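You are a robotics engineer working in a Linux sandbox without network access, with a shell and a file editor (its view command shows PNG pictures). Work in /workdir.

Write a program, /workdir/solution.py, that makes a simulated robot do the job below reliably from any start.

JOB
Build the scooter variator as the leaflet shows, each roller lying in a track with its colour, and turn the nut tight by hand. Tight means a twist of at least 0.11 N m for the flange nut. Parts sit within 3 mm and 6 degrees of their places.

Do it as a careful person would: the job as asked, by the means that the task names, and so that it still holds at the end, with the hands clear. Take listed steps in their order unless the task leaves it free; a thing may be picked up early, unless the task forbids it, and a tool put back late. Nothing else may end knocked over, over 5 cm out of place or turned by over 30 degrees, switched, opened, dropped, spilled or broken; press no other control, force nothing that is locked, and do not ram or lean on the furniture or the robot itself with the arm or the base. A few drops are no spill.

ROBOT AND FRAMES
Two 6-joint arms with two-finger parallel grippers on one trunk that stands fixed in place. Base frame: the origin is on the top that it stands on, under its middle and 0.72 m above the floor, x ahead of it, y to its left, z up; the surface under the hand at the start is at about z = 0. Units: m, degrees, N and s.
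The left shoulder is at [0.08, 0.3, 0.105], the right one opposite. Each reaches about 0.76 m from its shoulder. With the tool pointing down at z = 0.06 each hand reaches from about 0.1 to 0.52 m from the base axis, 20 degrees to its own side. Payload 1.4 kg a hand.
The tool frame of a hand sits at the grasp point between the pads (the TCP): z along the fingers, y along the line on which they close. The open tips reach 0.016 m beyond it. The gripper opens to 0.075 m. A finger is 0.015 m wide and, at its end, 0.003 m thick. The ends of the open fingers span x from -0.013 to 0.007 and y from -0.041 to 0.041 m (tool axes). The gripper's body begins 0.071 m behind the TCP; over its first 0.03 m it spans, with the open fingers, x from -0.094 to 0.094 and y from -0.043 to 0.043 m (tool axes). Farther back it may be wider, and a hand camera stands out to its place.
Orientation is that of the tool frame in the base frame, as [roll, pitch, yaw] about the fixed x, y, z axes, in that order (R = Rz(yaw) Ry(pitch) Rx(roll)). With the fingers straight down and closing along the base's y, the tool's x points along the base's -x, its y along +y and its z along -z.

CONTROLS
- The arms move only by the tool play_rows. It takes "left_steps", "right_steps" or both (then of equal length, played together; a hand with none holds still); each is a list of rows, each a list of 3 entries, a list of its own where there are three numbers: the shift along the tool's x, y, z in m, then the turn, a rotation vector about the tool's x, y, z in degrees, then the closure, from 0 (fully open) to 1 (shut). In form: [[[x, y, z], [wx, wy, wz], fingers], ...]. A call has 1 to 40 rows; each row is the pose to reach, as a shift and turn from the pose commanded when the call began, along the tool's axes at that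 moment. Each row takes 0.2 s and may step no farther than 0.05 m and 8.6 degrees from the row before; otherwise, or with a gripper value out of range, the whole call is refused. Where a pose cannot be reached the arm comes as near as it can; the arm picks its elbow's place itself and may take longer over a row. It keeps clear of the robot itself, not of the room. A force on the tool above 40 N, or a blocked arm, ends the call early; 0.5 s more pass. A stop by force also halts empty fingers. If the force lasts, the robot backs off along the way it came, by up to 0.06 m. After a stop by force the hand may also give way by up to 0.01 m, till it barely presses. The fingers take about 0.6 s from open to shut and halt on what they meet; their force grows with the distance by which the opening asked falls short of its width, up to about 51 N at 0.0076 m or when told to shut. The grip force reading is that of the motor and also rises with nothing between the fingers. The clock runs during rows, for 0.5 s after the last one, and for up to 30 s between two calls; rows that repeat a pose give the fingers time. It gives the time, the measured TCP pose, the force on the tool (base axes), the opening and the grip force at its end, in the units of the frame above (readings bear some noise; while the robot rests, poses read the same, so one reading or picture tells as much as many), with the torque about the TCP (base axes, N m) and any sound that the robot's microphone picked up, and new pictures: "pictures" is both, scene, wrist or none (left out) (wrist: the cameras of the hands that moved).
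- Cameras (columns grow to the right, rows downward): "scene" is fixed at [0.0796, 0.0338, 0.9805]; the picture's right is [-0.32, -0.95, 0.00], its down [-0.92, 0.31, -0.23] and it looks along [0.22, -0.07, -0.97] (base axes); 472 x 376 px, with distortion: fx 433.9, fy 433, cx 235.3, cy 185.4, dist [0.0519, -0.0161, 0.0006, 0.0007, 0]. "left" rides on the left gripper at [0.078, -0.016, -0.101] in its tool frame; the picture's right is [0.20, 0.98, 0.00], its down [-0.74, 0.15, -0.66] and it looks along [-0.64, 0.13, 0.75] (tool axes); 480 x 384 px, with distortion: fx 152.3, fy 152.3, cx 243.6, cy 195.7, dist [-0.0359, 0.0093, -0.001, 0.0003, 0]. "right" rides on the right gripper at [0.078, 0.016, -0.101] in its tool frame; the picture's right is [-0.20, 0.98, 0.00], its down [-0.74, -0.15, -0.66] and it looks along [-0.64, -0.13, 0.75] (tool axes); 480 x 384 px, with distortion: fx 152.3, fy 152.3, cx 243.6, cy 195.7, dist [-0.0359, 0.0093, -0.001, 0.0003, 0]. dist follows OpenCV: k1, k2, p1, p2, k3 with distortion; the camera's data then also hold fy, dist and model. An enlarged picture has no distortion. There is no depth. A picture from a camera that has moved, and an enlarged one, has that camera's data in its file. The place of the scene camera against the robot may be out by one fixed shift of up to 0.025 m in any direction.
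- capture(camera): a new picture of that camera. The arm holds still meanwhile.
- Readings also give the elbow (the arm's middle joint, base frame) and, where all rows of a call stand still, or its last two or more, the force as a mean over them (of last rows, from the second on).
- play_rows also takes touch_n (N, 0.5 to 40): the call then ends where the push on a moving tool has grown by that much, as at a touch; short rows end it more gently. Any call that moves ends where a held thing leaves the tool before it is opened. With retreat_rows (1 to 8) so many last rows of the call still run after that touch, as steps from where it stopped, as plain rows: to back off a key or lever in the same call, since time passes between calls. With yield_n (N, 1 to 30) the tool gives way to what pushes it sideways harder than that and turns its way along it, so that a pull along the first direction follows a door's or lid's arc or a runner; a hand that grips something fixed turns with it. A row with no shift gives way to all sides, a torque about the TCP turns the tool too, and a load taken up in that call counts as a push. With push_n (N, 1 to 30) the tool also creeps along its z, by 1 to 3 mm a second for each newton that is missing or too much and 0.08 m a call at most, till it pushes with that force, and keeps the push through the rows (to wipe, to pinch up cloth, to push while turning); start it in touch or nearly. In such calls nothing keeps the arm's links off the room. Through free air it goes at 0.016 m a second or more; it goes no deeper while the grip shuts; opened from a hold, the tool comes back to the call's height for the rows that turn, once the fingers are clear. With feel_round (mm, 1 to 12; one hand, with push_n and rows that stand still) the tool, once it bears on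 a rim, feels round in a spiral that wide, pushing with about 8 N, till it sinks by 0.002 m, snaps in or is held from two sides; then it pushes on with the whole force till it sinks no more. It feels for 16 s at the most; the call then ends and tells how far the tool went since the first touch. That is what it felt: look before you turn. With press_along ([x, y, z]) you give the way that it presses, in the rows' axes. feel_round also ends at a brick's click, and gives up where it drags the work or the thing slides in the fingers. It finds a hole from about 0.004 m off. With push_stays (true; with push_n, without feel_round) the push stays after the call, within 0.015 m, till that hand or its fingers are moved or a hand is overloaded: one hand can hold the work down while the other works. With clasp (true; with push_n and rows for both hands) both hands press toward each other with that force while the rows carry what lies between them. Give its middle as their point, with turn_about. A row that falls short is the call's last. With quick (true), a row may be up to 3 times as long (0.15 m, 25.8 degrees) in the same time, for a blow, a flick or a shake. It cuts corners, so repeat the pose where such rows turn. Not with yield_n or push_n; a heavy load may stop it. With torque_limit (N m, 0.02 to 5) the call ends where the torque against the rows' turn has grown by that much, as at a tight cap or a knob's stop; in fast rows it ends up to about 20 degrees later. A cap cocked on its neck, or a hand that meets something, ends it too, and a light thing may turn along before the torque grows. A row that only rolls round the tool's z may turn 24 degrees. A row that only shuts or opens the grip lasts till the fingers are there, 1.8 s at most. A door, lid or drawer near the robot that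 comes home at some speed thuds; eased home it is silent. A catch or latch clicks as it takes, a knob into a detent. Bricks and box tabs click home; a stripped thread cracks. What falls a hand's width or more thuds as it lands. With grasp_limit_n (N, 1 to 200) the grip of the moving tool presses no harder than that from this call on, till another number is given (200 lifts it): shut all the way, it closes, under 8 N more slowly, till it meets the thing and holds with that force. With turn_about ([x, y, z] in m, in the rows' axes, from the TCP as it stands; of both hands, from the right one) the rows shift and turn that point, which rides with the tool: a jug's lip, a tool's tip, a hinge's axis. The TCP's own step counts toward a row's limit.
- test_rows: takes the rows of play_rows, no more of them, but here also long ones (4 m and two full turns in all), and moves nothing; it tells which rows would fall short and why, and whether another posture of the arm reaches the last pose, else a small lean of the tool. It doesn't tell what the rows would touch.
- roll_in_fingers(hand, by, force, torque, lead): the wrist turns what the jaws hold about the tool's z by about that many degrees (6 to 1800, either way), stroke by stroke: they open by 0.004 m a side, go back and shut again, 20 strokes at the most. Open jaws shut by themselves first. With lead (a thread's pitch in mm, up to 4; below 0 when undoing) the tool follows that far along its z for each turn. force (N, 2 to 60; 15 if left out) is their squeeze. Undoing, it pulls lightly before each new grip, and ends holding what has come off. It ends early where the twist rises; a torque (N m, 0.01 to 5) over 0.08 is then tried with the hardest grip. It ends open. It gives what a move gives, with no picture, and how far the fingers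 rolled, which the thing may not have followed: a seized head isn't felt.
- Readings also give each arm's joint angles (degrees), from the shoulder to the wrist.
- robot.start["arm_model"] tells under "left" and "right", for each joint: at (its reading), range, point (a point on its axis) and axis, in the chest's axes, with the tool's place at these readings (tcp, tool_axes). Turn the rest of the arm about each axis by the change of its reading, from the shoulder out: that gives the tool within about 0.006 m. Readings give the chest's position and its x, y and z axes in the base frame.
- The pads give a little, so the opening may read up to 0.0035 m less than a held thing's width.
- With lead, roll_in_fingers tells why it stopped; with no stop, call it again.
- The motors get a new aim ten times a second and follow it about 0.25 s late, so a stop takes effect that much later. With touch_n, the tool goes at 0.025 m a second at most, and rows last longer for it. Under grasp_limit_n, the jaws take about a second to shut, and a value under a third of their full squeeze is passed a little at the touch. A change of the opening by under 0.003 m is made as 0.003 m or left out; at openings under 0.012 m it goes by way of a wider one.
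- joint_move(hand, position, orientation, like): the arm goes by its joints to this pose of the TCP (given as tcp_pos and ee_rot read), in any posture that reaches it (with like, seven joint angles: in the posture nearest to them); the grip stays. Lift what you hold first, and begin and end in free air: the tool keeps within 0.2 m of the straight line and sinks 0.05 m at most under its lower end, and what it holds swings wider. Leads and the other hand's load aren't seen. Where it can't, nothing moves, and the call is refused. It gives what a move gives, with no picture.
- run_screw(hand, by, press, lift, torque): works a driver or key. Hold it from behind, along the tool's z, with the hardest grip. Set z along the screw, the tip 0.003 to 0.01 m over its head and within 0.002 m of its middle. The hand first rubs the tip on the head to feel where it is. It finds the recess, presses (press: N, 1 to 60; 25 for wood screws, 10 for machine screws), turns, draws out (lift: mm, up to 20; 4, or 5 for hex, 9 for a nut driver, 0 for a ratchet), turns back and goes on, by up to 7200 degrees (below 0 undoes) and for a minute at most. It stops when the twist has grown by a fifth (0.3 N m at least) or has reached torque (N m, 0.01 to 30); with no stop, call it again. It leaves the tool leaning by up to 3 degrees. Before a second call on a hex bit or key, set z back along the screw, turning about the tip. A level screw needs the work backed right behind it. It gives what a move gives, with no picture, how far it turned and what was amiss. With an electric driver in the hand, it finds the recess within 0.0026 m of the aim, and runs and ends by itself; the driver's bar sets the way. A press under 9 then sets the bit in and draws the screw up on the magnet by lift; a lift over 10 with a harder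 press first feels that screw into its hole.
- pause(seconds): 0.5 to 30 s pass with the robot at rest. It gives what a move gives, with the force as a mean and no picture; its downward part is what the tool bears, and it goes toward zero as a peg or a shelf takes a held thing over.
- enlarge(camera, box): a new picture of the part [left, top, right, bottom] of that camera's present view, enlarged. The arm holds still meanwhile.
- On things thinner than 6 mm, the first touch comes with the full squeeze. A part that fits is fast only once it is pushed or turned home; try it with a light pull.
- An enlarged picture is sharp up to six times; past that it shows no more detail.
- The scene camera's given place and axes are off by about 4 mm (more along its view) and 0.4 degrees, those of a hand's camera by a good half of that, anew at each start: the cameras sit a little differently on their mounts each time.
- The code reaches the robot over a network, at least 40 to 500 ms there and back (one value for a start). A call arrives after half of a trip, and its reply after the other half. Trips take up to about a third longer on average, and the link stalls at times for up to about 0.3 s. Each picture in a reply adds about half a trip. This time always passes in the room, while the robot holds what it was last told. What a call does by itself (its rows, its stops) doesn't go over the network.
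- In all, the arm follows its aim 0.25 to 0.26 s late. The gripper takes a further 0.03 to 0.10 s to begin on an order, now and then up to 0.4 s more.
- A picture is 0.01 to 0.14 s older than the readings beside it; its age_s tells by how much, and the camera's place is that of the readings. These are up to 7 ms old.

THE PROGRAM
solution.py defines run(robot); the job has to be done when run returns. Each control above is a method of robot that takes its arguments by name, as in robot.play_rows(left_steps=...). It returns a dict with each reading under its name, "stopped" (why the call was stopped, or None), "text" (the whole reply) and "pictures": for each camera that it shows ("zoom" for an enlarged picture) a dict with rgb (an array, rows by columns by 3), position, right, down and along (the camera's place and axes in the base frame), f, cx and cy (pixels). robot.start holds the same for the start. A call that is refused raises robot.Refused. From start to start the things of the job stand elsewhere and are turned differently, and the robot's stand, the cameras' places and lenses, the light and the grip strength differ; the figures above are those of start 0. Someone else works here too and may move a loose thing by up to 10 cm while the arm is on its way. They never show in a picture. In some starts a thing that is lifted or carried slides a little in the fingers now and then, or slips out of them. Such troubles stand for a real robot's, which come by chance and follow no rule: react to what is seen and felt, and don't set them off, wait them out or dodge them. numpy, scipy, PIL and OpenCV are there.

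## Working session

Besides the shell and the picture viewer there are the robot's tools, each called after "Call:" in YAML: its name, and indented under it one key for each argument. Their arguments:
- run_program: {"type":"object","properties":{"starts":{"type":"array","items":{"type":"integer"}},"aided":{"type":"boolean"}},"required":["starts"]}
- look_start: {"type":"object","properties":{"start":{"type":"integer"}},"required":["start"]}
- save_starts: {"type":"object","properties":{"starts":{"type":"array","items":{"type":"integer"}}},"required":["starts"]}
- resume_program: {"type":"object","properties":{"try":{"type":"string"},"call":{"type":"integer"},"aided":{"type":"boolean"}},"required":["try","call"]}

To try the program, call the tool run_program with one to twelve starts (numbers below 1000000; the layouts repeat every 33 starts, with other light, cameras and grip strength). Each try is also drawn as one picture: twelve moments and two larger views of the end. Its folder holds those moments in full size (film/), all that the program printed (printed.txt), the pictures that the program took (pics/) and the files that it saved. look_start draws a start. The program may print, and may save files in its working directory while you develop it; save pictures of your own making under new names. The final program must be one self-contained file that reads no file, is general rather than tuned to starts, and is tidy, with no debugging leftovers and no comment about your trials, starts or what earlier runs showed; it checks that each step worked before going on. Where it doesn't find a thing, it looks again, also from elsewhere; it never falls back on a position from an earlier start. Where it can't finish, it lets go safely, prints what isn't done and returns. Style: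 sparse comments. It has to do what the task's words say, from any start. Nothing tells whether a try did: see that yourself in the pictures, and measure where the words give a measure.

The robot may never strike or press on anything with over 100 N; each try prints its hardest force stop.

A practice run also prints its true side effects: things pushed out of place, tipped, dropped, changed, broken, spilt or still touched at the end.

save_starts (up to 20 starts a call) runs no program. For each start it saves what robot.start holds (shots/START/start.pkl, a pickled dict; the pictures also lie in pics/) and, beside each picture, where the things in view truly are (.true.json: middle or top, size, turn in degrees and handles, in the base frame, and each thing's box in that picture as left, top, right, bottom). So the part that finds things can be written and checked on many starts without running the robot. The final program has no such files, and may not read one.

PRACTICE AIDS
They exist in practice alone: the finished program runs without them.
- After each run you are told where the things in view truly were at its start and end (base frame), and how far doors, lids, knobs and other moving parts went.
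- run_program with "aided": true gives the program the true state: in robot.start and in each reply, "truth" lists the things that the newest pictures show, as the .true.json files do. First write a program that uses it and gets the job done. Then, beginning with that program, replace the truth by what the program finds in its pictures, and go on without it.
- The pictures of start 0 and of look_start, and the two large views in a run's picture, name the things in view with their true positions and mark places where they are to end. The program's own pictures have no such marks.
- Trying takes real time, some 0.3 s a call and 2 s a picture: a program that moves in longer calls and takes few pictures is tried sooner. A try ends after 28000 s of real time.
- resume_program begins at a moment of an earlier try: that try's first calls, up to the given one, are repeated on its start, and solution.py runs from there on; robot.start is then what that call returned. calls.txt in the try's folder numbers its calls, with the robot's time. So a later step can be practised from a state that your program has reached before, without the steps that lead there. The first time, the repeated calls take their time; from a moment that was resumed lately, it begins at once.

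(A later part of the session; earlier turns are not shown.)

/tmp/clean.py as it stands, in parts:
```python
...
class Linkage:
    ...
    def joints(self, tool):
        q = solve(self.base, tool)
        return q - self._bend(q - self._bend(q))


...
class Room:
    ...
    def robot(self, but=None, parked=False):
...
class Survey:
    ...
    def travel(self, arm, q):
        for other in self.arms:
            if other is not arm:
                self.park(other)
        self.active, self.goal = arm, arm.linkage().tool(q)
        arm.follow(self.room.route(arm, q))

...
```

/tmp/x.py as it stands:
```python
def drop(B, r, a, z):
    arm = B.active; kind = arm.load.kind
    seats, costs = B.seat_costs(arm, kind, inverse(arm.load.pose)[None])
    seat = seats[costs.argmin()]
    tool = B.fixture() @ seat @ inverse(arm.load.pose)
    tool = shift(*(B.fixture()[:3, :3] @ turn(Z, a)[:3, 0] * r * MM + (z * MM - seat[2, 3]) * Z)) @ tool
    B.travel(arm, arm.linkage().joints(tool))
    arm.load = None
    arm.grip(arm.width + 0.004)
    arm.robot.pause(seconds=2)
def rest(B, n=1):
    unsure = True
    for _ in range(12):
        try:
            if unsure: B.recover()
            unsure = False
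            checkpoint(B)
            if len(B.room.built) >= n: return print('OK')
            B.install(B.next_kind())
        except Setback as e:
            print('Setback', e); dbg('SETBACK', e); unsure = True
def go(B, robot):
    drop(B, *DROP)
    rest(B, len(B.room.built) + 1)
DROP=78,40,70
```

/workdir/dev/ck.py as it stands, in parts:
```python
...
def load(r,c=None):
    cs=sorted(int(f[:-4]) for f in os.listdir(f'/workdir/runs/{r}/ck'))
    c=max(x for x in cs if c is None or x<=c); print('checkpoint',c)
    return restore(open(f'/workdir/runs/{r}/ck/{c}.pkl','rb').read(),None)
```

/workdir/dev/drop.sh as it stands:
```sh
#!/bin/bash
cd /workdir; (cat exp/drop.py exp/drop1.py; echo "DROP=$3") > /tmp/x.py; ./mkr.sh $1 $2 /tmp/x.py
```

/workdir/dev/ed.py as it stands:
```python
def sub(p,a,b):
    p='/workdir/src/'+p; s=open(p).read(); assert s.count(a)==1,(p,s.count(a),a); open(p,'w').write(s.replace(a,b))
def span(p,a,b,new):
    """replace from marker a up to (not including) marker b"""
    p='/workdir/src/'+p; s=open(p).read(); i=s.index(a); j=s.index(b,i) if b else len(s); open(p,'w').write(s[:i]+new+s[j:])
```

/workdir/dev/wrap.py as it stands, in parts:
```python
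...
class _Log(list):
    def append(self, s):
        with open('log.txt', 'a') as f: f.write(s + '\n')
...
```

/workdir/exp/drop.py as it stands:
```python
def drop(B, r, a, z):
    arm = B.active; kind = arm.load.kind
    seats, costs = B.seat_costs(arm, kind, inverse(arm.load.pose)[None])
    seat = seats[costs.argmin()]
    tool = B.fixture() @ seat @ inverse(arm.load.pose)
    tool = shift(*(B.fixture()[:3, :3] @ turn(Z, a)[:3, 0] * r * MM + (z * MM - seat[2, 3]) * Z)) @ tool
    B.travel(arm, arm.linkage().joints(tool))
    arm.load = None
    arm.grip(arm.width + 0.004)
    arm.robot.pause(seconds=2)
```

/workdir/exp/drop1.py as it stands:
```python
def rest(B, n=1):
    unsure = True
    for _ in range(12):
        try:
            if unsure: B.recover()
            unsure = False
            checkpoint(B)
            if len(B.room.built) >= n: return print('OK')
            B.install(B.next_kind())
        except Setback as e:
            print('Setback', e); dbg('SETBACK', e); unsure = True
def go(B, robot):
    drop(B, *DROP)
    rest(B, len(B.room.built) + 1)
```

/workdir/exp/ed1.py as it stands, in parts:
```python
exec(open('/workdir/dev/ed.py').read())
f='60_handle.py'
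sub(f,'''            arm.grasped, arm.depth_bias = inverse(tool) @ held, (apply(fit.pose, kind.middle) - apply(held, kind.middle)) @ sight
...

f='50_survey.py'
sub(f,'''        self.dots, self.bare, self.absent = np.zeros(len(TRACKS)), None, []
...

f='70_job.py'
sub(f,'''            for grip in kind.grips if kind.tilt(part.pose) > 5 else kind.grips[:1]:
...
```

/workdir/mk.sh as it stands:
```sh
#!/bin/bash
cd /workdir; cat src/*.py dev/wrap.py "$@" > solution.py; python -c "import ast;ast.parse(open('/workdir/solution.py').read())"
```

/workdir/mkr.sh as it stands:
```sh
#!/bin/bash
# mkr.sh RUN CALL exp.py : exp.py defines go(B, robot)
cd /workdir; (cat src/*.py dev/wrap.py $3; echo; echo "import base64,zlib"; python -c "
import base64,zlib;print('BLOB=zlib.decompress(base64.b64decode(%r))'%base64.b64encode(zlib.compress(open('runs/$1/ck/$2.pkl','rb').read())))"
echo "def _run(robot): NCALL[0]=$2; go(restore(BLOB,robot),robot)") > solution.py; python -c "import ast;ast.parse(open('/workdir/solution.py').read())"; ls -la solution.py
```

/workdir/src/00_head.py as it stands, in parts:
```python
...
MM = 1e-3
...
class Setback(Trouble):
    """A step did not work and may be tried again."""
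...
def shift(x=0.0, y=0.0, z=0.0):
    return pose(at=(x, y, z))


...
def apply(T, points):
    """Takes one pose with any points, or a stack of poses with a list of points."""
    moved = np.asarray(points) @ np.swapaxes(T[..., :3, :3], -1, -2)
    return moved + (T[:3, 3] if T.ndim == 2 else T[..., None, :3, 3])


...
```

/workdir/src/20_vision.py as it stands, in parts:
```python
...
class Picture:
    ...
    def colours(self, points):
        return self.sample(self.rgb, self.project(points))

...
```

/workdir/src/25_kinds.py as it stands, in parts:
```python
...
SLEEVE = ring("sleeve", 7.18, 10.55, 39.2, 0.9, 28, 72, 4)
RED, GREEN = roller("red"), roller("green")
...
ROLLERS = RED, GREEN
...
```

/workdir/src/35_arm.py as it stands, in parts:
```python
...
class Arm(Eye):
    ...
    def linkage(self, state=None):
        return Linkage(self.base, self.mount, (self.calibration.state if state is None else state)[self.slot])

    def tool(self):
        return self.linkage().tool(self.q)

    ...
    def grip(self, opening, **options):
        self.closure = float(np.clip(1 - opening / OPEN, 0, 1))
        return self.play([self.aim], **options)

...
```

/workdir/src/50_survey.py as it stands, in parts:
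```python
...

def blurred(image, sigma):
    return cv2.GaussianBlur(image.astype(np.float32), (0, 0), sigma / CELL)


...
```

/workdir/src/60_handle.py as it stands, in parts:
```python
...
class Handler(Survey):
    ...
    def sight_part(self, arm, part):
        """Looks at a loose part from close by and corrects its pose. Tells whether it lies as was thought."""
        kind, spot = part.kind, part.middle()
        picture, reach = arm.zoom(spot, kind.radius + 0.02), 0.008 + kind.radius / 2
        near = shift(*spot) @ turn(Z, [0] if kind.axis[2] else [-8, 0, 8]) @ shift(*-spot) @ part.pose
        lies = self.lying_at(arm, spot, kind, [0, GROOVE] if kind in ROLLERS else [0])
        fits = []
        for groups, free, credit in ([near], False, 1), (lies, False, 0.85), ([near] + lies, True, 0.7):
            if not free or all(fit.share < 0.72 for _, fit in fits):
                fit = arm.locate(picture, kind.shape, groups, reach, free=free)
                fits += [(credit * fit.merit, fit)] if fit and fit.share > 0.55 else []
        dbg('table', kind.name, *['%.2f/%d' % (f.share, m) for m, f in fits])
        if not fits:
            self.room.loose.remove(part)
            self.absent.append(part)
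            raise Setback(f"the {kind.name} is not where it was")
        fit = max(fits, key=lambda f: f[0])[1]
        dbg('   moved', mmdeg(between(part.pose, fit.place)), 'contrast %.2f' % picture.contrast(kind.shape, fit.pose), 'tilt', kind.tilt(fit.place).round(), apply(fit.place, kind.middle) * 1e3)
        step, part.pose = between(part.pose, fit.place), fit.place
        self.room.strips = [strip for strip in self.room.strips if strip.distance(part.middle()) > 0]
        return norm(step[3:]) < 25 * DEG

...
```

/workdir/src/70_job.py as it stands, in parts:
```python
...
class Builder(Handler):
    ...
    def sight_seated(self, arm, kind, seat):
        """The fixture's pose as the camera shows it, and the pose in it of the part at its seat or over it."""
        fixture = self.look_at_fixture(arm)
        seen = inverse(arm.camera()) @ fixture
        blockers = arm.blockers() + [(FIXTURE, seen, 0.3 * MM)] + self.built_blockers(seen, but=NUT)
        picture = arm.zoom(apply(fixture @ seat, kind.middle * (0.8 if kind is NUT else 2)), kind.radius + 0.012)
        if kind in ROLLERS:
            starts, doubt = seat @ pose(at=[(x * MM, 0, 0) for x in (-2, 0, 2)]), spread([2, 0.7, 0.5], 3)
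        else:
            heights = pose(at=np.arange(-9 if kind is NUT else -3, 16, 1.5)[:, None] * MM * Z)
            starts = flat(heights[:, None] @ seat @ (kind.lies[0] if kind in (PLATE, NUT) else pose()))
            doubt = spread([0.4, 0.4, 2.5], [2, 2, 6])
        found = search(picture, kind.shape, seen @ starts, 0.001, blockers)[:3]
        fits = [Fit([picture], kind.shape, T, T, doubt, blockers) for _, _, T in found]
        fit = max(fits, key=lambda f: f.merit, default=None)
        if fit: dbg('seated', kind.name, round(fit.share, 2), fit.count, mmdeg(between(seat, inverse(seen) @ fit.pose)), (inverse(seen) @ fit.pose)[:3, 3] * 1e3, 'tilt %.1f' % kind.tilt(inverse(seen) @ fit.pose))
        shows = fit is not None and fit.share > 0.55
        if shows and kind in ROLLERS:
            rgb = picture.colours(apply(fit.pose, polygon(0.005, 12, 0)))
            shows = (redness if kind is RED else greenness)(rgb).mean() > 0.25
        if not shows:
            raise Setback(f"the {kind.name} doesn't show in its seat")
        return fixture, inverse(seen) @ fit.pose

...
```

View /workdir/view/z.png

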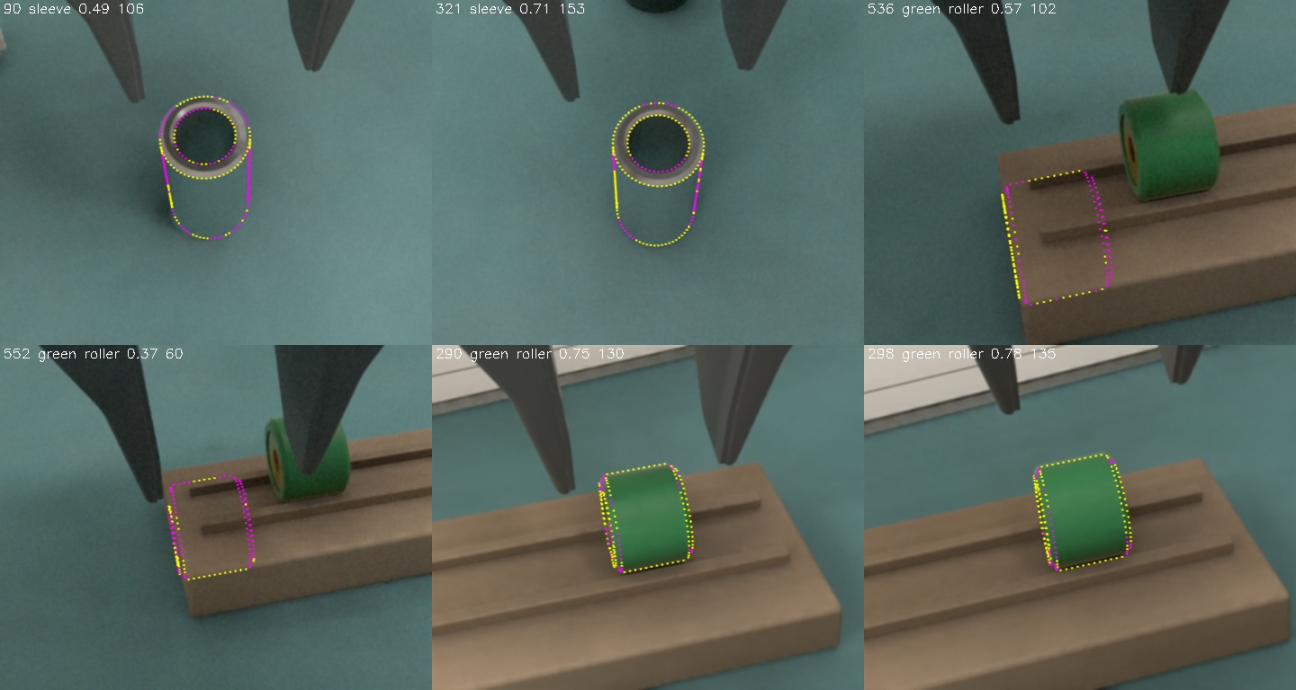

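```bash
cd /workdir && python - <<'E'
exec(open('dev/ed.py').read())
sub('50_survey.py','''def blurred(image, sigma):
''','''def shows_colour(picture, kind, T):
    """Whether a roller at T has its colour; any other part passes."""
    rgb = picture.colours(apply(T, 0.85 * kind.shape.points))
    return kind not in ROLLERS or (redness if kind is RED else greenness)(rgb).mean() > 0.25


def blurred(image, sigma):
''')
span('70_job.py','        shows = fit is not None and fit.share > 0.55','            raise Setback(f"the {kind.name} doesn\'t show in its seat")','''        if not (fit and fit.share > 0.55 and shows_colour(picture, kind, fit.pose)):
''')
sub('60_handle.py','''                fits += [(credit * fit.merit, fit)] if fit and fit.share > 0.55 else []
''','''                # The sleeve mirrors the table, so that its sides may not show.
                least = 0.45 if kind is SLEEVE and credit == 1 else 0.55
                if fit and fit.share > least and shows_colour(picture, kind, fit.pose):
                    fits.append((credit * fit.merit, fit))
''')
E
grep -n "def sight_part" -A26 src/60_handle.py; grep -h "^fit.* sleeve" runs/057_start538/log.txt | sed -n '1,14p' | cut -c1-90; grep -n "^table sleeve" runs/057_start538/log.txt;  grep -B9 -m1 "^table sleeve" runs/057_start538/log.txt | cut -c1-100
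```

```text
35:    def sight_part(self, arm, part):
36-        """Looks at a loose part from close by and corrects its pose. Tells whether it lies as was thought."""
37-        kind, spot = part.kind, part.middle()
38-        picture, reach = arm.zoom(spot, kind.radius + 0.02), 0.008 + kind.radius / 2
39-        near = shift(*spot) @ turn(Z, [0] if kind.axis[2] else [-8, 0, 8]) @ shift(*-spot) @ part.pose
40-        lies = self.lying_at(arm, spot, kind, [0, GROOVE] if kind in ROLLERS else [0])
41-        fits = []
42-        for groups, free, credit in ([near], False, 1), (lies, False, 0.85), ([near] + lies, True, 0.7):
43-            if not free or all(fit.share < 0.72 for _, fit in fits):
44-                fit = arm.locate(picture, kind.shape, groups, reach, free=free)
45-                # The sleeve mirrors the table, so that its sides may not show.
46-                least = 0.45 if kind is SLEEVE and credit == 1 else 0.55
47-                if fit and fit.share > least and shows_colour(picture, kind, fit.pose):
48-                    fits.append((credit * fit.merit, fit))
49-        dbg('table', kind.name, *['%.2f/%d' % (f.share, m) for m, f in fits])
50-        if not fits:
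51-            self.room.loose.remove(part)
52-            self.absent.append(part)
53-            raise Setback(f"the {kind.name} is not where it was")
54-        fit = max(fits, key=lambda f: f[0])[1]
55-        dbg('   moved', mmdeg(between(part.pose, fit.place)), 'contrast %.2f' % picture.contrast(kind.shape, fit.pose), 'tilt', kind.tilt(fit.place).round(), apply(fit.place, kind.middle) * 1e3)
56-        step, part.pose = between(part.pose, fit.place), fit.place
57-        self.room.strips = [strip for strip in self.room.strips if strip.distance(part.middle()) > 0]
58-        return norm(step[3:]) < 25 * DEG
59-
60-    def pick(self, way):
61-        """Lifts the part; gives False if it turns out to call for another grasp."""
fit 38 sleeve share 0.28 n 62 moved [ 0.32 -0.33 -0.37 -0.29  0.    0.  ]
fit 44 sleeve share 0.35 n 76 moved [-5.04  3.69  7.52 -1.25 -2.14 -0.11]
fit 50 sleeve share 0.41 n 91 moved [ 0.53 -6.3   3.79  0.51 -1.   -0.01]
fit 55 sleeve share 0.17 n 33 moved [-0.36  1.46 -1.49 -0.98 -0.39 -0.02]
fit 60 sleeve share 0.39 n 86 moved [-25.24 -22.33  10.38   0.83  -0.5   -0.16]
fit 65 sleeve share 0.17 n 16 moved [-5.93  7.46 -0.89 -0.01  0.2   0.15]
fit 70 sleeve share 0.81 n 177 moved [-0.    0.05 -0.96  0.7   0.83 -0.  ]
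fit 85 sleeve share 0.48 n 105 moved [-1.58  0.31 -2.17  1.38  1.24  0.01]
fit 86 sleeve share 0.48 n 105 moved [-1.57  0.31 -2.17  1.39  1.24  0.01]
fit 87 sleeve share 0.23 n 44 moved [-1.06  0.88 -0.41  5.13 -1.29  0.05]
fit 88 sleeve share 0.23 n 47 moved [-3.66 -1.44 -0.43  2.61  0.03  0.42]
fit 89 sleeve share 0.49 n 106 moved [-1.7   0.27 -2.36  1.41  1.34 -0.02]
fit 90 sleeve share 0.49 n 106 moved [-1.7   0.28 -2.36  1.41  1.33 -0.02]
fit 91 sleeve share 0.28 n 54 moved [-2.71 -0.26 -0.55  3.89 -2.44 -0.01]
111:table sleeve
374:table sleeve 0.70/53 0.70/45 0.71/38
380:table sleeve 0.74/63 0.74/54
plan sleeve 1.7 right lean 0.0 tilt 0.0
fit 85 sleeve share 0.48 n 105 moved [-1.58  0.31 -2.17  1.38  1.24  0.01]
fit 86 sleeve share 0.48 n 105 moved [-1.57  0.31 -2.17  1.39  1.24  0.01]
fit 87 sleeve share 0.23 n 44 moved [-1.06  0.88 -0.41  5.13 -1.29  0.05]
fit 88 sleeve share 0.23 n 47 moved [-3.66 -1.44 -0.43  2.61  0.03  0.42]
fit 89 sleeve share 0.49 n 106 moved [-1.7   0.27 -2.36  1.41  1.34 -0.02]
fit 90 sleeve share 0.49 n 106 moved [-1.7   0.28 -2.36  1.41  1.33 -0.02]
fit 91 sleeve share 0.28 n 54 moved [-2.71 -0.26 -0.55  3.89 -2.44 -0.01]
fit 92 sleeve share 0.23 n 48 moved [-4.74 -2.   -0.61  1.9   1.12  0.01]
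table sleeve
```

```bash
cd /workdir && sed -i 's/least = 0.45 if kind is SLEEVE/least = 0.4 if kind is SLEEVE/' src/60_handle.py && python dev/clean.py && ./mk.sh && cp -r src old/src_058
```

```text
unused globals set()
unused attributes set()
2002 lines
```

Call:
run_program:
  starts: [540,541,542,543,544,545,546,547,548,549]

```text
start 540: the program ran to its end; ended at 1063 s after 851 calls; force stops 0; side effects: none; picture: runs/058_start540/film.png
truly, at the start (base frame, m): long steel sleeve middle [0.41, 0.052, 0.019], turned 113.0 degrees; red roller middle [0.198, 0.151, 0.019], turned 157.0 degrees; red roller middle [0.176, 0.1, 0.019], turned 157.0 degrees; red roller middle [0.155, 0.05, 0.019], turned 157.0 degrees; green roller middle [0.415, 0.3, 0.019], turned -176.0 degrees; green roller middle [0.418, 0.245, 0.019], turned -176.0 degrees; green roller middle [0.422, 0.191, 0.019], turned -176.0 degrees; notched ramp plate middle [0.408, -0.154, 0.006], turned -75.0 degrees; white slide piece middle [0.258, -0.115, 0.009], turned -112.0 degrees; white slide piece middle [0.207, -0.196, 0.009], turned 104.0 degrees; white slide piece middle [0.298, -0.371, 0.009], turned -10.0 degrees; short black spacer middle [0.145, -0.384, 0.004], turned -109.0 degrees; flange nut middle [0.17, -0.025, 0.006], turned -140.0 degrees; grooved roller strip middle [0.418, 0.245, 0.006], turned -86.0 degrees; leaflet middle [0.596, 0.057, 0.133], turned -88.0 degrees; grooved roller strip middle [0.176, 0.1, 0.006], turned -113.0 degrees
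truly, at the end (base frame, m): long steel sleeve middle [0.295, 0.0, 0.043], turned -125.0 degrees; red roller middle [0.274, 0.012, 0.053], turned 150.0 degrees; red roller middle [0.316, 0.012, 0.053], turned 30.0 degrees; red roller middle [0.295, -0.024, 0.053], turned 90.0 degrees; green roller middle [0.274, -0.012, 0.053], turned -152.0 degrees; green roller middle [0.295, 0.025, 0.053], turned -90.0 degrees; green roller middle [0.317, -0.012, 0.053], turned 150.0 degrees; notched ramp plate middle [0.295, 0.0, 0.068], turned 149.0 degrees; white slide piece middle [0.316, 0.036, 0.067], turned 60.0 degrees; white slide piece middle [0.253, 0.0, 0.067], turned 179.0 degrees; white slide piece middle [0.316, -0.037, 0.067], turned -61.0 degrees; short black spacer middle [0.295, 0.0, 0.078], turned 175.0 degrees; flange nut middle [0.295, 0.0, 0.088], turned 90.0 degrees; grooved roller strip middle [0.418, 0.245, 0.006], turned -86.0 degrees; grooved roller strip middle [0.176, 0.1, 0.006], turned -113.0 degrees
The variator is built and its nut is tight.

start 541: the program ran to its end; ended at 1525 s after 894 calls; force stops 0; side effects: none; picture: runs/058_start541/film.png
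truly, at the start (base frame, m): long steel sleeve middle [0.265, -0.044, 0.019], turned 20.0 degrees; red roller middle [0.222, 0.337, 0.019], turned -170.0 degrees; red roller middle [0.231, 0.283, 0.019], turned -170.0 degrees; green roller middle [0.301, 0.346, 0.019], turned -172.0 degrees; green roller middle [0.309, 0.292, 0.019], turned -172.0 degrees; green roller middle [0.317, 0.237, 0.019], turned -172.0 degrees; notched ramp plate middle [0.398, -0.096, 0.006], turned 10.0 degrees; white slide piece middle [0.064, 0.041, 0.009], turned 175.0 degrees; white slide piece middle [0.405, 0.146, 0.009], turned 108.0 degrees; white slide piece middle [0.392, 0.08, 0.009], turned 175.0 degrees; short black spacer middle [0.379, -0.255, 0.004], turned 67.0 degrees; flange nut middle [0.161, -0.048, 0.006], turned 77.0 degrees; grooved roller strip middle [0.309, 0.292, 0.006], turned -82.0 degrees; grooved roller strip middle [0.222, 0.337, 0.006], turned -80.0 degrees; leaflet middle [0.573, 0.066, 0.133], turned -91.0 degrees; belt spray can middle [0.625, 0.6, 0.095], turned -65.0 degrees
truly, at the end (base frame, m): long steel sleeve middle [0.245, 0.1, 0.043], turned -115.0 degrees; red roller middle [0.245, 0.076, 0.053], turned -89.0 degrees; red roller middle [0.267, 0.112, 0.053], turned 30.0 degrees; green roller middle [0.245, 0.124, 0.053], turned 90.0 degrees; green roller middle [0.223, 0.088, 0.053], turned 30.0 degrees; green roller middle [0.265, 0.088, 0.053], turned -31.0 degrees; notched ramp plate middle [0.245, 0.1, 0.068], turned -90.0 degrees; white slide piece middle [0.266, 0.063, 0.067], turned -61.0 degrees; white slide piece middle [0.266, 0.136, 0.067], turned 59.0 degrees; white slide piece middle [0.203, 0.1, 0.067], turned 179.0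 degrees; short black spacer middle [0.245, 0.1, 0.078], turned -25.0 degrees; flange nut middle [0.245, 0.1, 0.088], turned -31.0 degrees; grooved roller strip middle [0.222, 0.337, 0.006], turned -80.0 degrees; grooved roller strip middle [0.309, 0.292, 0.006], turned -82.0 degrees
The variator is built and its nut is tight.

start 542: the program ran to its end; ended at 1272 s after 820 calls; force stops 0; side effects: none; picture: runs/058_start542/film.png
truly, at the start (base frame, m): long steel sleeve middle [0.172, -0.179, 0.019], turned -80.0 degrees; red roller middle [0.188, 0.482, 0.019], turned 179.0 degrees; red roller middle [0.187, 0.427, 0.019], turned 179.0 degrees; red roller middle [0.186, 0.372, 0.019], turned 179.0 degrees; green roller middle [0.428, 0.497, 0.019], turned 169.0 degrees; green roller middle [0.417, 0.443, 0.019], turned 169.0 degrees; green roller middle [0.406, 0.389, 0.019], turned 169.0 degrees; notched ramp plate middle [0.393, -0.138, 0.006], turned 107.0 degrees; white slide piece middle [0.36, 0.318, 0.009], turned 67.0 degrees; white slide piece middle [0.187, 0.097, 0.009], turned 152.0 degrees; white slide piece middle [0.377, 0.081, 0.009], turned -180.0 degrees; short black spacer middle [0.498, 0.2, 0.004], turned -96.0 degrees; flange nut middle [0.366, 0.027, 0.006], turned -169.0 degrees; grooved roller strip middle [0.187, 0.427, 0.006], turned -91.0 degrees; grooved roller strip middle [0.417, 0.443, 0.006], turned -101.0 degrees
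truly, at the end (base frame, m): red roller middle [0.274, 0.212, 0.053], turned 151.0 degrees; red roller middle [0.295, 0.176, 0.053], turned -90.0 degrees; red roller middle [0.317, 0.212, 0.053], turned 30.0 degrees; green roller middle [0.316, 0.188, 0.053], turned -30.0 degrees; green roller middle [0.295, 0.224, 0.053], turned -91.0 degrees; green roller middle [0.274, 0.188, 0.053], turned 30.0 degrees; notched ramp plate middle [0.295, 0.2, 0.068], turned 149.0 degrees; white slide piece middle [0.316, 0.163, 0.067], turned -60.0 degrees; white slide piece middle [0.317, 0.237, 0.067], turned 60.0 degrees; white slide piece middle [0.253, 0.2, 0.067], turned 180.0 degrees; short black spacer middle [0.295, 0.2, 0.078], turned -142.0 degrees; flange nut middle [0.295, 0.2, 0.088], turned -32.0 degrees; grooved roller strip middle [0.187, 0.427, 0.006], turned -91.0 degrees; grooved roller strip middle [0.417, 0.443, 0.006], turned -101.0 degrees
The variator is built and its nut is tight.

start 543: the program ran to its end; ended at 1235 s after 889 calls; force stops 0; side effects: none; picture: runs/058_start543/film.png
truly, at the start (base frame, m): long steel sleeve middle [0.356, -0.087, 0.019], turned -125.0 degrees; red roller middle [0.13, 0.196, 0.019], turned 155.0 degrees; red roller middle [0.107, 0.146, 0.019], turned 155.0 degrees; red roller middle [0.084, 0.096, 0.019], turned 155.0 degrees; green roller middle [0.401, 0.226, 0.019], turned 160.0 degrees; green roller middle [0.382, 0.174, 0.019], turned 160.0 degrees; green roller middle [0.363, 0.122, 0.019], turned 160.0 degrees; notched ramp plate middle [0.328, -0.263, 0.006], turned -94.0 degrees; white slide piece middle [0.214, 0.116, 0.009], turned -156.0 degrees; white slide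 piece middle [0.306, -0.13, 0.009], turned 72.0 degrees; white slide piece middle [0.362, -0.04, 0.009], turned 15.0 degrees; short black spacer middle [0.177, -0.162, 0.004], turned -146.0 degrees; flange nut middle [0.114, -0.233, 0.006], turned -127.0 degrees; grooved roller strip middle [0.382, 0.174, 0.006], turned -110.0 degrees; leaflet middle [0.554, -0.097, 0.133], turned -91.0 degrees; belt spray can middle [0.625, 0.5, 0.095], turned -65.0 degrees
truly, at the end (base frame, m): long steel sleeve middle [0.245, 0.0, 0.043], turned -125.0 degrees; red roller middle [0.245, -0.024, 0.053], turned 90.0 degrees; red roller middle [0.225, 0.012, 0.053], turned 150.0 degrees; red roller middle [0.266, 0.012, 0.053], turned 29.0 degrees; green roller middle [0.224, -0.012, 0.053], turned 30.0 degrees; green roller middle [0.245, 0.024, 0.053], turned 90.0 degrees; green roller middle [0.267, -0.013, 0.053], turned 150.0 degrees; notched ramp plate middle [0.245, 0.0, 0.068], turned -91.0 degrees; white slide piece middle [0.203, 0.0, 0.067], turned 180.0 degrees; white slide piece middle [0.266, -0.036, 0.067], turned -60.0 degrees; white slide piece middle [0.266, 0.036, 0.067], turned 60.0 degrees; short black spacer middle [0.245, 0.0, 0.078], turned 122.0 degrees; flange nut middle [0.245, 0.0, 0.088], turned 149.0 degrees; grooved roller strip middle [0.106, 0.146, 0.006], turned -115.0 degrees; grooved roller strip middle [0.382, 0.174, 0.006], turned -110.0 degrees
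Setback: the ramp plate slipped
The variator is built and its nut is tight.

start 544: the program ran to its end; ended at 1297 s after 876 calls; force stops 0; side effects: none; picture: runs/058_start544/film.png
truly, at the start (base frame, m): long steel sleeve middle [0.258, -0.108, 0.019], turned -101.0 degrees; red roller middle [0.232, 0.354, 0.019], turned 155.0 degrees; red roller middle [0.209, 0.304, 0.019], turned 155.0 degrees; red roller middle [0.186, 0.254, 0.019], turned 155.0 degrees; green roller middle [0.383, 0.378, 0.019], turned 152.0 degrees; green roller middle [0.357, 0.329, 0.019], turned 152.0 degrees; green roller middle [0.331, 0.281, 0.019], turned 152.0 degrees; notched ramp plate middle [0.349, -0.289, 0.006], turned 157.0 degrees; white slide piece middle [0.183, -0.028, 0.009], turned -82.0 degrees; white slide piece middle [0.426, 0.127, 0.009], turned 105.0 degrees; white slide piece middle [0.304, -0.034, 0.009], turned -53.0 degrees; short black spacer middle [0.169, -0.243, 0.004], turned 23.0 degrees; flange nut middle [0.136, 0.049, 0.006], turned -64.0 degrees; grooved roller strip middle [0.357, 0.329, 0.006], turned -118.0 degrees; grooved roller strip middle [0.209, 0.304, 0.006], turned -115.0 degrees; leaflet middle [0.587, -0.004, 0.133], turned -92.0 degrees
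truly, at the end (base frame, m): long steel sleeve middle [0.295, 0.1, 0.043], turned -70.0 degrees; red roller middle [0.274, 0.112, 0.053], turned 150.0 degrees; red roller middle [0.316, 0.112, 0.053], turned 29.0 degrees; red roller middle [0.295, 0.075, 0.053], turned -89.0 degrees; green roller middle [0.317, 0.088, 0.053], turned 150.0 degrees; green roller middle [0.295, 0.124, 0.053], turned 90.0 degrees; green roller middle [0.274, 0.088, 0.053], turned -150.0 degrees; notched ramp plate middle [0.295, 0.1, 0.068], turned 29.0 degrees; white slide piece middle [0.316, 0.136, 0.067], turned 59.0 degrees; white slide piece middle [0.252, 0.1, 0.067], turned 180.0 degrees; white slide piece middle [0.316, 0.064, 0.067], turned -60.0 degrees; short black spacer middle [0.295, 0.1, 0.078], turned -128.0 degrees; flange nut middle [0.295, 0.1, 0.088], turned -31.0 degrees; grooved roller strip middle [0.209, 0.304, 0.006], turned -115.0 degrees; grooved roller strip middle [0.357, 0.329, 0.006], turned -118.0 degrees
Setback: the ramp plate is not where it was
The variator is built and its nut is tight.

start 545: the program ran to its end; ended at 1114 s after 909 calls; force stops 0; side effects: none; picture: runs/058_start545/film.png
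truly, at the start (base frame, m): long steel sleeve middle [0.266, -0.165, 0.019], turned 172.0 degrees; red roller middle [0.187, 0.219, 0.019], turned 159.0 degrees; red roller middle [0.167, 0.168, 0.019], turned 159.0 degrees; red roller middle [0.147, 0.116, 0.019], turned 159.0 degrees; green roller middle [0.431, 0.186, 0.019], turned -167.0 degrees; green roller middle [0.444, 0.132, 0.019], turned -167.0 degrees; green roller middle [0.456, 0.079, 0.019], turned -167.0 degrees; notched ramp plate middle [0.434, -0.141, 0.006], turned 130.0 degrees; white slide piece middle [0.088, -0.102, 0.009], turned -128.0 degrees; white slide piece middle [0.117, 0.004, 0.009], turned -125.0 degrees; white slide piece middle [0.408, -0.268, 0.009], turned 89.0 degrees; short black spacer middle [0.392, -0.327, 0.004], turned 98.0 degrees; flange nut middle [0.131, -0.065, 0.006], turned -22.0 degrees; grooved roller strip middle [0.443, 0.132, 0.006], turned -77.0 degrees; grooved roller strip middle [0.167, 0.168, 0.006], turned -111.0 degrees; belt spray can middle [0.675, 0.5, 0.095], turned -65.0 degrees
truly, at the end (base frame, m): long steel sleeve middle [0.295, 0.0, 0.043], turned 19.0 degrees; red roller middle [0.295, -0.024, 0.053], turned -89.0 degrees; red roller middle [0.274, 0.013, 0.053], turned 150.0 degrees; red roller middle [0.316, 0.013, 0.053], turned 30.0 degrees; green roller middle [0.295, 0.024, 0.053], turned 91.0 degrees; green roller middle [0.274, -0.012, 0.053], turned -150.0 degrees; notched ramp plate middle [0.295, 0.0, 0.068], turned 150.0 degrees; white slide piece middle [0.252, 0.0, 0.067], turned 179.0 degrees; white slide piece middle [0.316, 0.036, 0.067], turned 60.0 degrees; white slide piece middle [0.316, -0.036, 0.067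], turned -61.0 degrees; short black spacer middle [0.295, 0.0, 0.078], turned -10.0 degrees; flange nut middle [0.295, 0.0, 0.088], turned 89.0 degrees; grooved roller strip middle [0.167, 0.168, 0.006], turned -111.0 degrees
Setback: the ramp plate slipped
The variator is built and its nut is tight.

start 546: the program ran to its end; ended at 1079 s after 854 calls; force stops 0; side effects: none; picture: runs/058_start546/film.png
truly, at the start (base frame, m): long steel sleeve middle [0.138, 0.006, 0.019], turned -52.0 degrees; red roller middle [0.263, 0.316, 0.019], turned -167.0 degrees; red roller middle [0.276, 0.263, 0.019], turned -167.0 degrees; red roller middle [0.289, 0.209, 0.019], turned -167.0 degrees; green roller middle [0.43, 0.273, 0.019], turned 179.0 degrees; green roller middle [0.429, 0.218, 0.019], turned 179.0 degrees; green roller middle [0.428, 0.163, 0.019], turned 179.0 degrees; notched ramp plate middle [0.436, -0.133, 0.006], turned -15.0 degrees; white slide piece middle [0.489, 0.043, 0.009], turned -149.0 degrees; white slide piece middle [0.334, -0.111, 0.009], turned 118.0 degrees; white slide piece middle [0.336, -0.158, 0.009], turned 13.0 degrees; short black spacer middle [0.484, 0.116, 0.004], turned -81.0 degrees; flange nut middle [0.278, -0.113, 0.006], turned 165.0 degrees; grooved roller strip middle [0.429, 0.218, 0.006], turned -91.0 degrees; grooved roller strip middle [0.276, 0.263, 0.006], turned -77.0 degrees; belt spray can middle [0.675, 0.5, 0.095], turned -65.0 degrees
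truly, at the end (base frame, m): long steel sleeve middle [0.295, 0.0, 0.043], turned -98.0 degrees; red roller middle [0.273, 0.012, 0.053], turned 150.0 degrees; red roller middle [0.316, 0.012, 0.053], turned 30.0 degrees; red roller middle [0.295, -0.025, 0.053], turned 90.0 degrees; green roller middle [0.295, 0.024, 0.053], turned -87.0 degrees; green roller middle [0.275, -0.012, 0.053], turned -151.0 degrees; green roller middle [0.317, -0.013, 0.053], turned -30.0 degrees; notched ramp plate middle [0.295, 0.0, 0.068], turned 29.0 degrees; white slide piece middle [0.316, 0.036, 0.067], turned 60.0 degrees; white slide piece middle [0.253, 0.0, 0.067], turned 180.0 degrees; white slide piece middle [0.316, -0.037, 0.067], turned -60.0 degrees; short black spacer middle [0.295, 0.0, 0.078], turned -113.0 degrees; flange nut middle [0.295, 0.0, 0.088], turned -31.0 degrees; grooved roller strip middle [0.276, 0.263, 0.006], turned -77.0 degrees; grooved roller strip middle [0.429, 0.218, 0.006], turned -91.0 degrees
The variator is built and its nut is tight.

start 547: the program ran to its end; ended at 1229 s after 914 calls; force stops 0; side effects: none; picture: runs/058_start547/film.png
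truly, at the start (base frame, m): long steel sleeve middle [0.266, -0.075, 0.019], turned -136.0 degrees; red roller middle [0.238, 0.345, 0.019], turned 167.0 degrees; red roller middle [0.225, 0.292, 0.019], turned 167.0 degrees; red roller middle [0.213, 0.238, 0.019], turned 167.0 degrees; green roller middle [0.336, 0.408, 0.019], turned -178.0 degrees; green roller middle [0.339, 0.353, 0.019], turned -178.0 degrees; green roller middle [0.341, 0.298, 0.019], turned -178.0 degrees; notched ramp plate middle [0.383, -0.181, 0.006], turned -160.0 degrees; white slide piece middle [0.408, 0.002, 0.009], turned 168.0 degrees; white slide piece middle [0.522, -0.102, 0.009], turned 36.0 degrees; white slide piece middle [0.574, -0.096, 0.009], turned -46.0 degrees; short black spacer middle [0.329, -0.324, 0.004], turned -175.0 degrees; flange nut middle [0.253, -0.016, 0.006], turned -121.0 degrees; grooved roller strip middle [0.338, 0.353, 0.006], turned -88.0 degrees; grooved roller strip middle [0.225, 0.292, 0.006], turned -103.0 degrees; leaflet middle [0.581, 0.174, 0.133], turned -104.0 degrees
truly, at the end (base frame, m): long steel sleeve middle [0.295, 0.1, 0.043], turned -106.0 degrees; red roller middle [0.274, 0.112, 0.053], turned 150.0 degrees; red roller middle [0.295, 0.075, 0.053], turned -90.0 degrees; red roller middle [0.316, 0.112, 0.053], turned 29.0 degrees; green roller middle [0.274, 0.088, 0.053], turned -150.0 degrees; green roller middle [0.316, 0.088, 0.053], turned -29.0 degrees; green roller middle [0.295, 0.124, 0.053], turned 90.0 degrees; notched ramp plate middle [0.295, 0.1, 0.068], turned -91.0 degrees; white slide piece middle [0.253, 0.1, 0.067], turned 179.0 degrees; white slide piece middle [0.316, 0.063, 0.067], turned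 -61.0 degrees; short black spacer middle [0.295, 0.1, 0.078], turned -102.0 degrees; flange nut middle [0.295, 0.1, 0.088], turned 89.0 degrees; grooved roller strip middle [0.225, 0.292, 0.006], turned -103.0 degrees; grooved roller strip middle [0.338, 0.353, 0.006], turned -88.0 degrees
The variator is built and its nut is tight.

start 548: the program ran to its end; ended at 1171 s after 931 calls; force stops 0; side effects: none; picture: runs/058_start548/film.png
truly, at the start (base frame, m): long steel sleeve middle [0.195, -0.166, 0.019], turned -13.0 degrees; red roller middle [0.157, 0.267, 0.019], turned -174.0 degrees; red roller middle [0.162, 0.212, 0.019], turned -174.0 degrees; red roller middle [0.168, 0.157, 0.019], turned -174.0 degrees; green roller middle [0.461, 0.227, 0.019], turned -170.0 degrees; green roller middle [0.47, 0.172, 0.019], turned -170.0 degrees; green roller middle [0.48, 0.118, 0.019], turned -170.0 degrees; notched ramp plate middle [0.288, -0.39, 0.006], turned 164.0 degrees; white slide piece middle [0.489, -0.095, 0.009], turned -118.0 degrees; white slide piece middle [0.334, -0.113, 0.009], turned -61.0 degrees; white slide piece middle [0.151, -0.015, 0.009], turned 133.0 degrees; short black spacer middle [0.328, -0.278, 0.004], turned -83.0 degrees; flange nut middle [0.248, -0.246, 0.006], turned -6.0 degrees; grooved roller strip middle [0.47, 0.172, 0.006], turned -80.0 degrees; grooved roller strip middle [0.162, 0.212, 0.006], turned -84.0 degrees; belt spray can middle [0.675, 0.5, 0.095], turned -65.0 degrees
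truly, at the end (base frame, m): long steel sleeve middle [0.295, 0.0, 0.043], turned -126.0 degrees; red roller middle [0.295, -0.024, 0.053], turned -90.0 degrees; red roller middle [0.273, 0.012, 0.053], turned -30.0 degrees; red roller middle [0.316, 0.012, 0.053], turned 30.0 degrees; green roller middle [0.295, 0.024, 0.053], turned -90.0 degrees; green roller middle [0.274, -0.012, 0.053], turned -147.0 degrees; green roller middle [0.316, -0.012, 0.053], turned 151.0 degrees; notched ramp plate middle [0.295, 0.0, 0.068], turned -91.0 degrees; white slide piece middle [0.316, 0.036, 0.067], turned 60.0 degrees; white slide piece middle [0.253, 0.0, 0.067], turned -180.0 degrees; white slide piece middle [0.316, -0.036, 0.067], turned -61.0 degrees; short black spacer middle [0.295, 0.0, 0.078], turned -25.0 degrees; flange nut middle [0.295, 0.0, 0.088], turned -91.0 degrees; grooved roller strip middle [0.162, 0.212, 0.006], turned -84.0 degrees
Setback: the fingers don't get down to the slide piece
The variator is built and its nut is tight.

start 549: the program ran to its end; ended at 1645 s after 1002 calls; force stops 0; side effects: none; picture: runs/058_start549/film.png
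truly, at the start (base frame, m): long steel sleeve middle [0.423, 0.112, 0.019], turned 0.0 degrees; red roller middle [0.233, 0.301, 0.019], turned 165.0 degrees; red roller middle [0.219, 0.248, 0.019], turned 165.0 degrees; red roller middle [0.205, 0.194, 0.019], turned 165.0 degrees; green roller middle [0.396, 0.337, 0.019], turned -153.0 degrees; green roller middle [0.421, 0.288, 0.019], turned -153.0 degrees; green roller middle [0.446, 0.239, 0.019], turned -153.0 degrees; notched ramp plate middle [0.443, -0.104, 0.006], turned 3.0 degrees; white slide piece middle [0.194, -0.256, 0.009], turned -175.0 degrees; white slide piece middle [0.205, 0.028, 0.009], turned 107.0 degrees; white slide piece middle [0.092, -0.147, 0.009], turned 84.0 degrees; short black spacer middle [0.48, 0.053, 0.004], turned 77.0 degrees; flange nut middle [0.313, -0.141, 0.006], turned 160.0 degrees; grooved roller strip middle [0.421, 0.288, 0.006], turned -63.0 degrees; grooved roller strip middle [0.219, 0.248, 0.006], turned -105.0 degrees; leaflet middle [0.625, 0.091, 0.133], turned -90.0 degrees
truly, at the end (base frame, m): long steel sleeve middle [0.295, 0.05, 0.043], turned -164.0 degrees; red roller middle [0.317, 0.062, 0.053], turned 30.0 degrees; red roller middle [0.275, 0.062, 0.053], turned 149.0 degrees; red roller middle [0.295, 0.026, 0.053], turned -90.0 degrees; green roller middle [0.295, 0.074, 0.053], turned 88.0 degrees; green roller middle [0.274, 0.038, 0.053], turned -151.0 degrees; green roller middle [0.315, 0.038, 0.053], turned -30.0 degrees; notched ramp plate middle [0.295, 0.05, 0.068], turned 30.0 degrees; white slide piece middle [0.252, 0.05, 0.067], turned 180.0 degrees; white slide piece middle [0.316, 0.086, 0.067], turned 59.0 degrees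; white slide piece middle [0.316, 0.013, 0.067], turned -61.0 degrees; short black spacer middle [0.295, 0.05, 0.078], turned 61.0 degrees; flange nut middle [0.295, 0.05, 0.088], turned -30.0 degrees; grooved roller strip middle [0.219, 0.248, 0.006], turned -105.0 degrees; grooved roller strip middle [0.421, 0.288, 0.006], turned -63.0 degrees
Setback: the slide piece is out of reach
Setback: something holds the left hand up
The variator is built and its nut is tight.
```

```bash
cd /workdir; for r in 543 545 548 549; do echo == $r; grep -v '^fit\|^low \|^CHECK\|^twist\|^stroke\|^ident\|^seated' runs/058_start$r/log.txt | cut -c1-140 | grep -B4 -A2 'SETBACK'; done; grep -c BLOCKED runs/058_*/log.txt | tr '\n' ' ' | sed 's/runs.058_start//g; s/.log.txt//g'; ls runs/058_start547/pics | tail -3
```

```text
== 543
load ramp plate 0.8 302 raw [-1.13 -0.07  1.06  0.19 -0.17  0.07] w 26.7
load ramp plate 0.83 321 raw [-0.11  0.    4.17  0.07  0.48 -1.3 ] w 26.7
SLID ramp plate [ 0.02  0.    3.99  0.04  0.48 -1.29]
CALL 410 play_rows stopped in row 14 (right hand): the held thing left the tool; the commanded pose is now the measured one | clock: 516.4 l
SETBACK the ramp plate slipped call 411 tip [ 291.81 -194.16   86.54] fixture [239.9    0.48]
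plan ramp plate 1.2 right lean 0.0 tilt 0.0
table ramp plate 0.92/212 0.92/180
== 545
pick ramp plate right short 0.3 [ 0.13  0.23 -0.31  0.01  0.22 -0.03]
load ramp plate 0.84 319 raw [-0.58 -0.01  1.19 -0.05 -0.07 -0.17] w 26.9
load ramp plate 0.87 330 raw [-0.07  0.    0.09 -0.06  0.04 -0.02] w 26.9
CALL 419 play_rows stopped in row 5 (right hand): the held thing left the tool; the commanded pose is now the measured one | clock: 446.6 le
SETBACK the ramp plate slipped call 420 tip [ 408.13 -117.68   80.83] fixture [291.62  -1.58]
plan ramp plate 1.3 right lean 0.0 tilt 0.0
table ramp plate 0.90/204 0.90/173
== 548
   moved [-0.65 -0.67 -0.   -0.    0.   -0.38] contrast 1.00 tilt 0.0 [ 330.25 -113.95    8.5 ]
table slide piece 0.80/63 0.80/53
   moved [ 0.34 -0.24  0.   -0.    0.   -0.03] contrast 1.00 tilt 0.0 [ 330.21 -114.36    8.5 ]
pick slide piece right short 3.1 [ 0.27 -1.7  -3.14  1.73 -0.47 -0.22]
SETBACK the fingers don't get down to the slide piece call 528 tip [ 332.19 -113.4    12.64] fixture [290.99  -1.27]
plan slide piece 1.9 right lean 0.0 tilt 0.0
table slide piece 0.84/68 0.84/57
== 549
load slide piece 0.89 104 raw [-0.36 -0.01  0.65  0.07 -0.    0.08] w 17.1
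aim slide piece [-0.31  0.06 -0.44] [-0.07 -0.02 -0.03] [ 55.  35. -26.  81.  -2.  55.]
entered slide piece -1.6 [ 0.36  0.4  -4.94] [ 1.68 -1.36 -5.35]
lowered slide piece 0.8 [ 0.24 -0.51  2.19] [ 0.21 -0.35 20.29]
SETBACK the slide piece is out of reach call 572 tip [247.3   50.89  87.72] fixture [291.03  51.18]
plan slide piece 4.2 left lean 30.0 tilt 0.0
table slide piece 0.87/75 0.86/63
   moved [ 0.55 -1.65  0.    0.   -0.   -0.34] contrast 1.00 tilt 0.0 [202.1   29.04   8.5 ]
table slide piece 0.86/73 0.86/62
   moved [ 0.94  0.3   0.   -0.    0.   -0.2 ] contrast 1.00 tilt 0.0 [201.54  29.85   8.5 ]
pick slide piece left short -1.6 [ 2.91  0.42  0.06  0.01  0.74 -0.44]
SETBACK something holds the left hand up call 600 tip [199.53  34.46  12.01] fixture [291.03  51.18]
plan slide piece 6.5 left lean 40.0 tilt 0.0
table slide piece 0.87/75 0.87/63
540:0 541:0 542:0 543:0 544:0 545:0 546:0 547:0 548:1 549:1 967_zoom.png
968_zoom.json
968_zoom.png
```

```bash
cd /workdir && grep -v '^fit\|^low \|^CHECK\|^twist\|^stroke\|^load\|^   moved\|^table' runs/058_start549/log.txt | cut -c1-130 | grep -m1 -A42 'plan slide piece'; python - <<'E'
import cv2,glob,numpy as np
f=sorted(glob.glob('/workdir/runs/058_start547/pics/*_zoom.png'),key=lambda s:int(s.split('/')[-1].split('_')[0]))[-2]
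g=sorted(glob.glob('/workdir/runs/058_start547/film/*'))
print(g[-3:])
a=cv2.imread(f)[::-1,::-1]; cv2.imwrite('/workdir/view/z.png',a)
E
```

```text
plan slide piece 2.3 right lean 10.0 tilt 0.0
pick slide piece right short -0.3 [-0.62  0.16  0.22  0.03 -0.23  0.26]
aim slide piece [  1.25   1.7  -10.36] [-0.22 -0.   -0.18] [ 40.  24.  -9.  73. -11. 100.]
aim slide piece [-1.31  0.63  0.44] [-0.06 -0.01  0.08] [ 40.  25.  -8.  71. -11. 100.]
aim slide piece [0.19 0.03 0.4 ] [0.04 0.01 0.12] [ 40.  25.  -8.  71. -11. 100.]
entered slide piece 0.3 [ 0.55 -0.9  -6.79] [ 1.44 -0.31 -6.06]
lowered slide piece 0.3 [ 0.33 -1.48  2.67] [ 0.22 -1.07 17.05]
seated slide piece 0.91 98 [ 0.42  0.01 -1.62  0.34 -1.68  0.37] [ 21.47 -37.16  56.08] tilt 1.7
plan slide piece 5.9 right lean 0.0 tilt 0.0
pick slide piece right short -0.4 [-0.42 -0.12  0.4  -0.11  0.03 -0.07]
aim slide piece [-2.17  1.39 -7.83] [-0.18 -0.13 -0.09] [ 55.  35. -28.  83.  -2.  55.]
aim slide piece [-0.49  1.03  1.25] [ 0.08  0.13 -0.06] [ 55.  35. -26.  81.  -2.  55.]
aim slide piece [-0.31  0.06 -0.44] [-0.07 -0.02 -0.03] [ 55.  35. -26.  81.  -2.  55.]
entered slide piece -1.6 [ 0.36  0.4  -4.94] [ 1.68 -1.36 -5.35]
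lowered slide piece 0.8 [ 0.24 -0.51  2.19] [ 0.21 -0.35 20.29]
seated slide piece 0.92 129 [ 0.3  -0.17 -0.87  0.28  0.36 -0.53] [-42.8    0.17  56.83] tilt 0.5
SETBACK the slide piece is out of reach call 572 tip [247.3   50.89  87.72] fixture [291.03  51.18]
ident scene slide piece 0.68 contrast 0.81 tilt 0.0 [179.77 173.19   8.5 ]
ident scene slide piece 0.77 contrast 1.00 tilt 0.0 [200.69  28.02   8.5 ]
plan slide piece 4.2 left lean 30.0 tilt 0.0
pick slide piece left short -1.6 [ 2.91  0.42  0.06  0.01  0.74 -0.44]
SETBACK something holds the left hand up call 600 tip [199.53  34.46  12.01] fixture [291.03  51.18]
plan slide piece 6.5 left lean 40.0 tilt 0.0
pick slide piece left short 0.1 [-0.43  0.49  0.18 -0.09  0.03 -0.23]
aim slide piece [-1.53  0.24 -7.42] [-0.17 -0.07  0.51] [-27.  14.   6.  73.  38.  95.]
aim slide piece [-0.99 -0.18 -0.39] [-0.06 -0.09 -0.31] [-27.  14.   7.  72.  38.  94.]
aim slide piece [ 0.34 -0.55  0.25] [ 0.11 -0.26 -0.44] [-27.  14.   7.  72.  38.  94.]
entered slide piece -0.0 [-0.17  0.93 -6.46] [-0.36  0.21 -3.24]
lowered slide piece 7.8 [ 0.77  1.61 -4.77] [ 0.48  1.2  16.76]
BLOCKED slide piece 0
aim slide piece [ 1.21 -0.67 -5.12] [-0.03 -0.09 -0.27] [-27.  13.   7.  73.  38.  94.]
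aim slide piece [ 0.9   0.32 -0.13] [-0.08 -0.25 -0.12] [-27.  13.   8.  71.  38.  94.]
aim slide piece [0.53 0.72 0.69] [ 0.15 -0.37 -0.08] [-27.  14.   7.  72.  38.  94.]
aim slide piece [-0.54 -0.05 -0.46] [ 0.03 -0.31 -0.07] [-27.  14.   7.  72.  38.  94.]
entered slide piece 0.2 [ 0.1  -0.39 -6.66] [ 0.16 -1.06 -5.26]
lowered slide piece 0.4 [-0.59  0.42  2.62] [-0.41  0.33 25.21]
seated slide piece 0.88 126 [-0.82 -0.12 -0.15 -0.22 -0.01 -0.56] [20.94 36.04 57.55] tilt 0.2
plan spacer 2.3 left lean 0.0 tilt 0.0
pick spacer left short -1.2 [-0.38  0.21  1.17 -0.    0.06 -0.11]
aim spacer [-0.01 -0.96 -5.75] [-0.46 -0.19 -0.  ] [ -41.   13.    0.   75.   -2. -101.]
aim spacer [-0.08 -0.52  0.29] [-0.37 -0.21 -0.  ] [ -41.   13.    2.   74.   -2. -101.]
entered spacer 0.2 [  0.04   0.18 -16.18] [ -0.02   0.96 -16.46]
lowered spacer 2.2 [0.52 0.02 0.81] [ 0.32  0.05 19.95]
['/workdir/runs/058_start547/film/09_917s.png', '/workdir/runs/058_start547/film/10_1070s.png', '/workdir/runs/058_start547/film/11_1229s.png']
```

View /workdir/view/z.png

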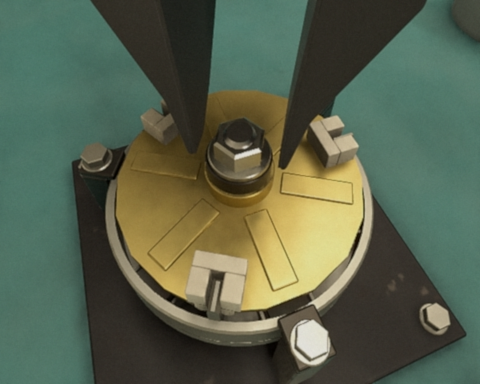

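```bash
cd /workdir && cat >> exp/drop.py <<'E'
_drop = drop
def drop(B, r, a, z, base=False):
    if not base: return _drop(B, r, a, z)
    arm = B.active
    T = arm.tool() @ arm.load.pose
    B.travel(arm, arm.linkage().joints(shift(*np.array([r, a, z]) * MM - T[:3, 3]) @ arm.tool()))
    arm.load = None
    arm.grip(arm.width + 0.006)
    arm.robot.pause(seconds=2)
E
dev/drop.sh 035_start402 381 315,-250,60,1
```

```text
-rw-r--r-- 1 agent agent 138169 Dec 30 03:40 solution.py
```

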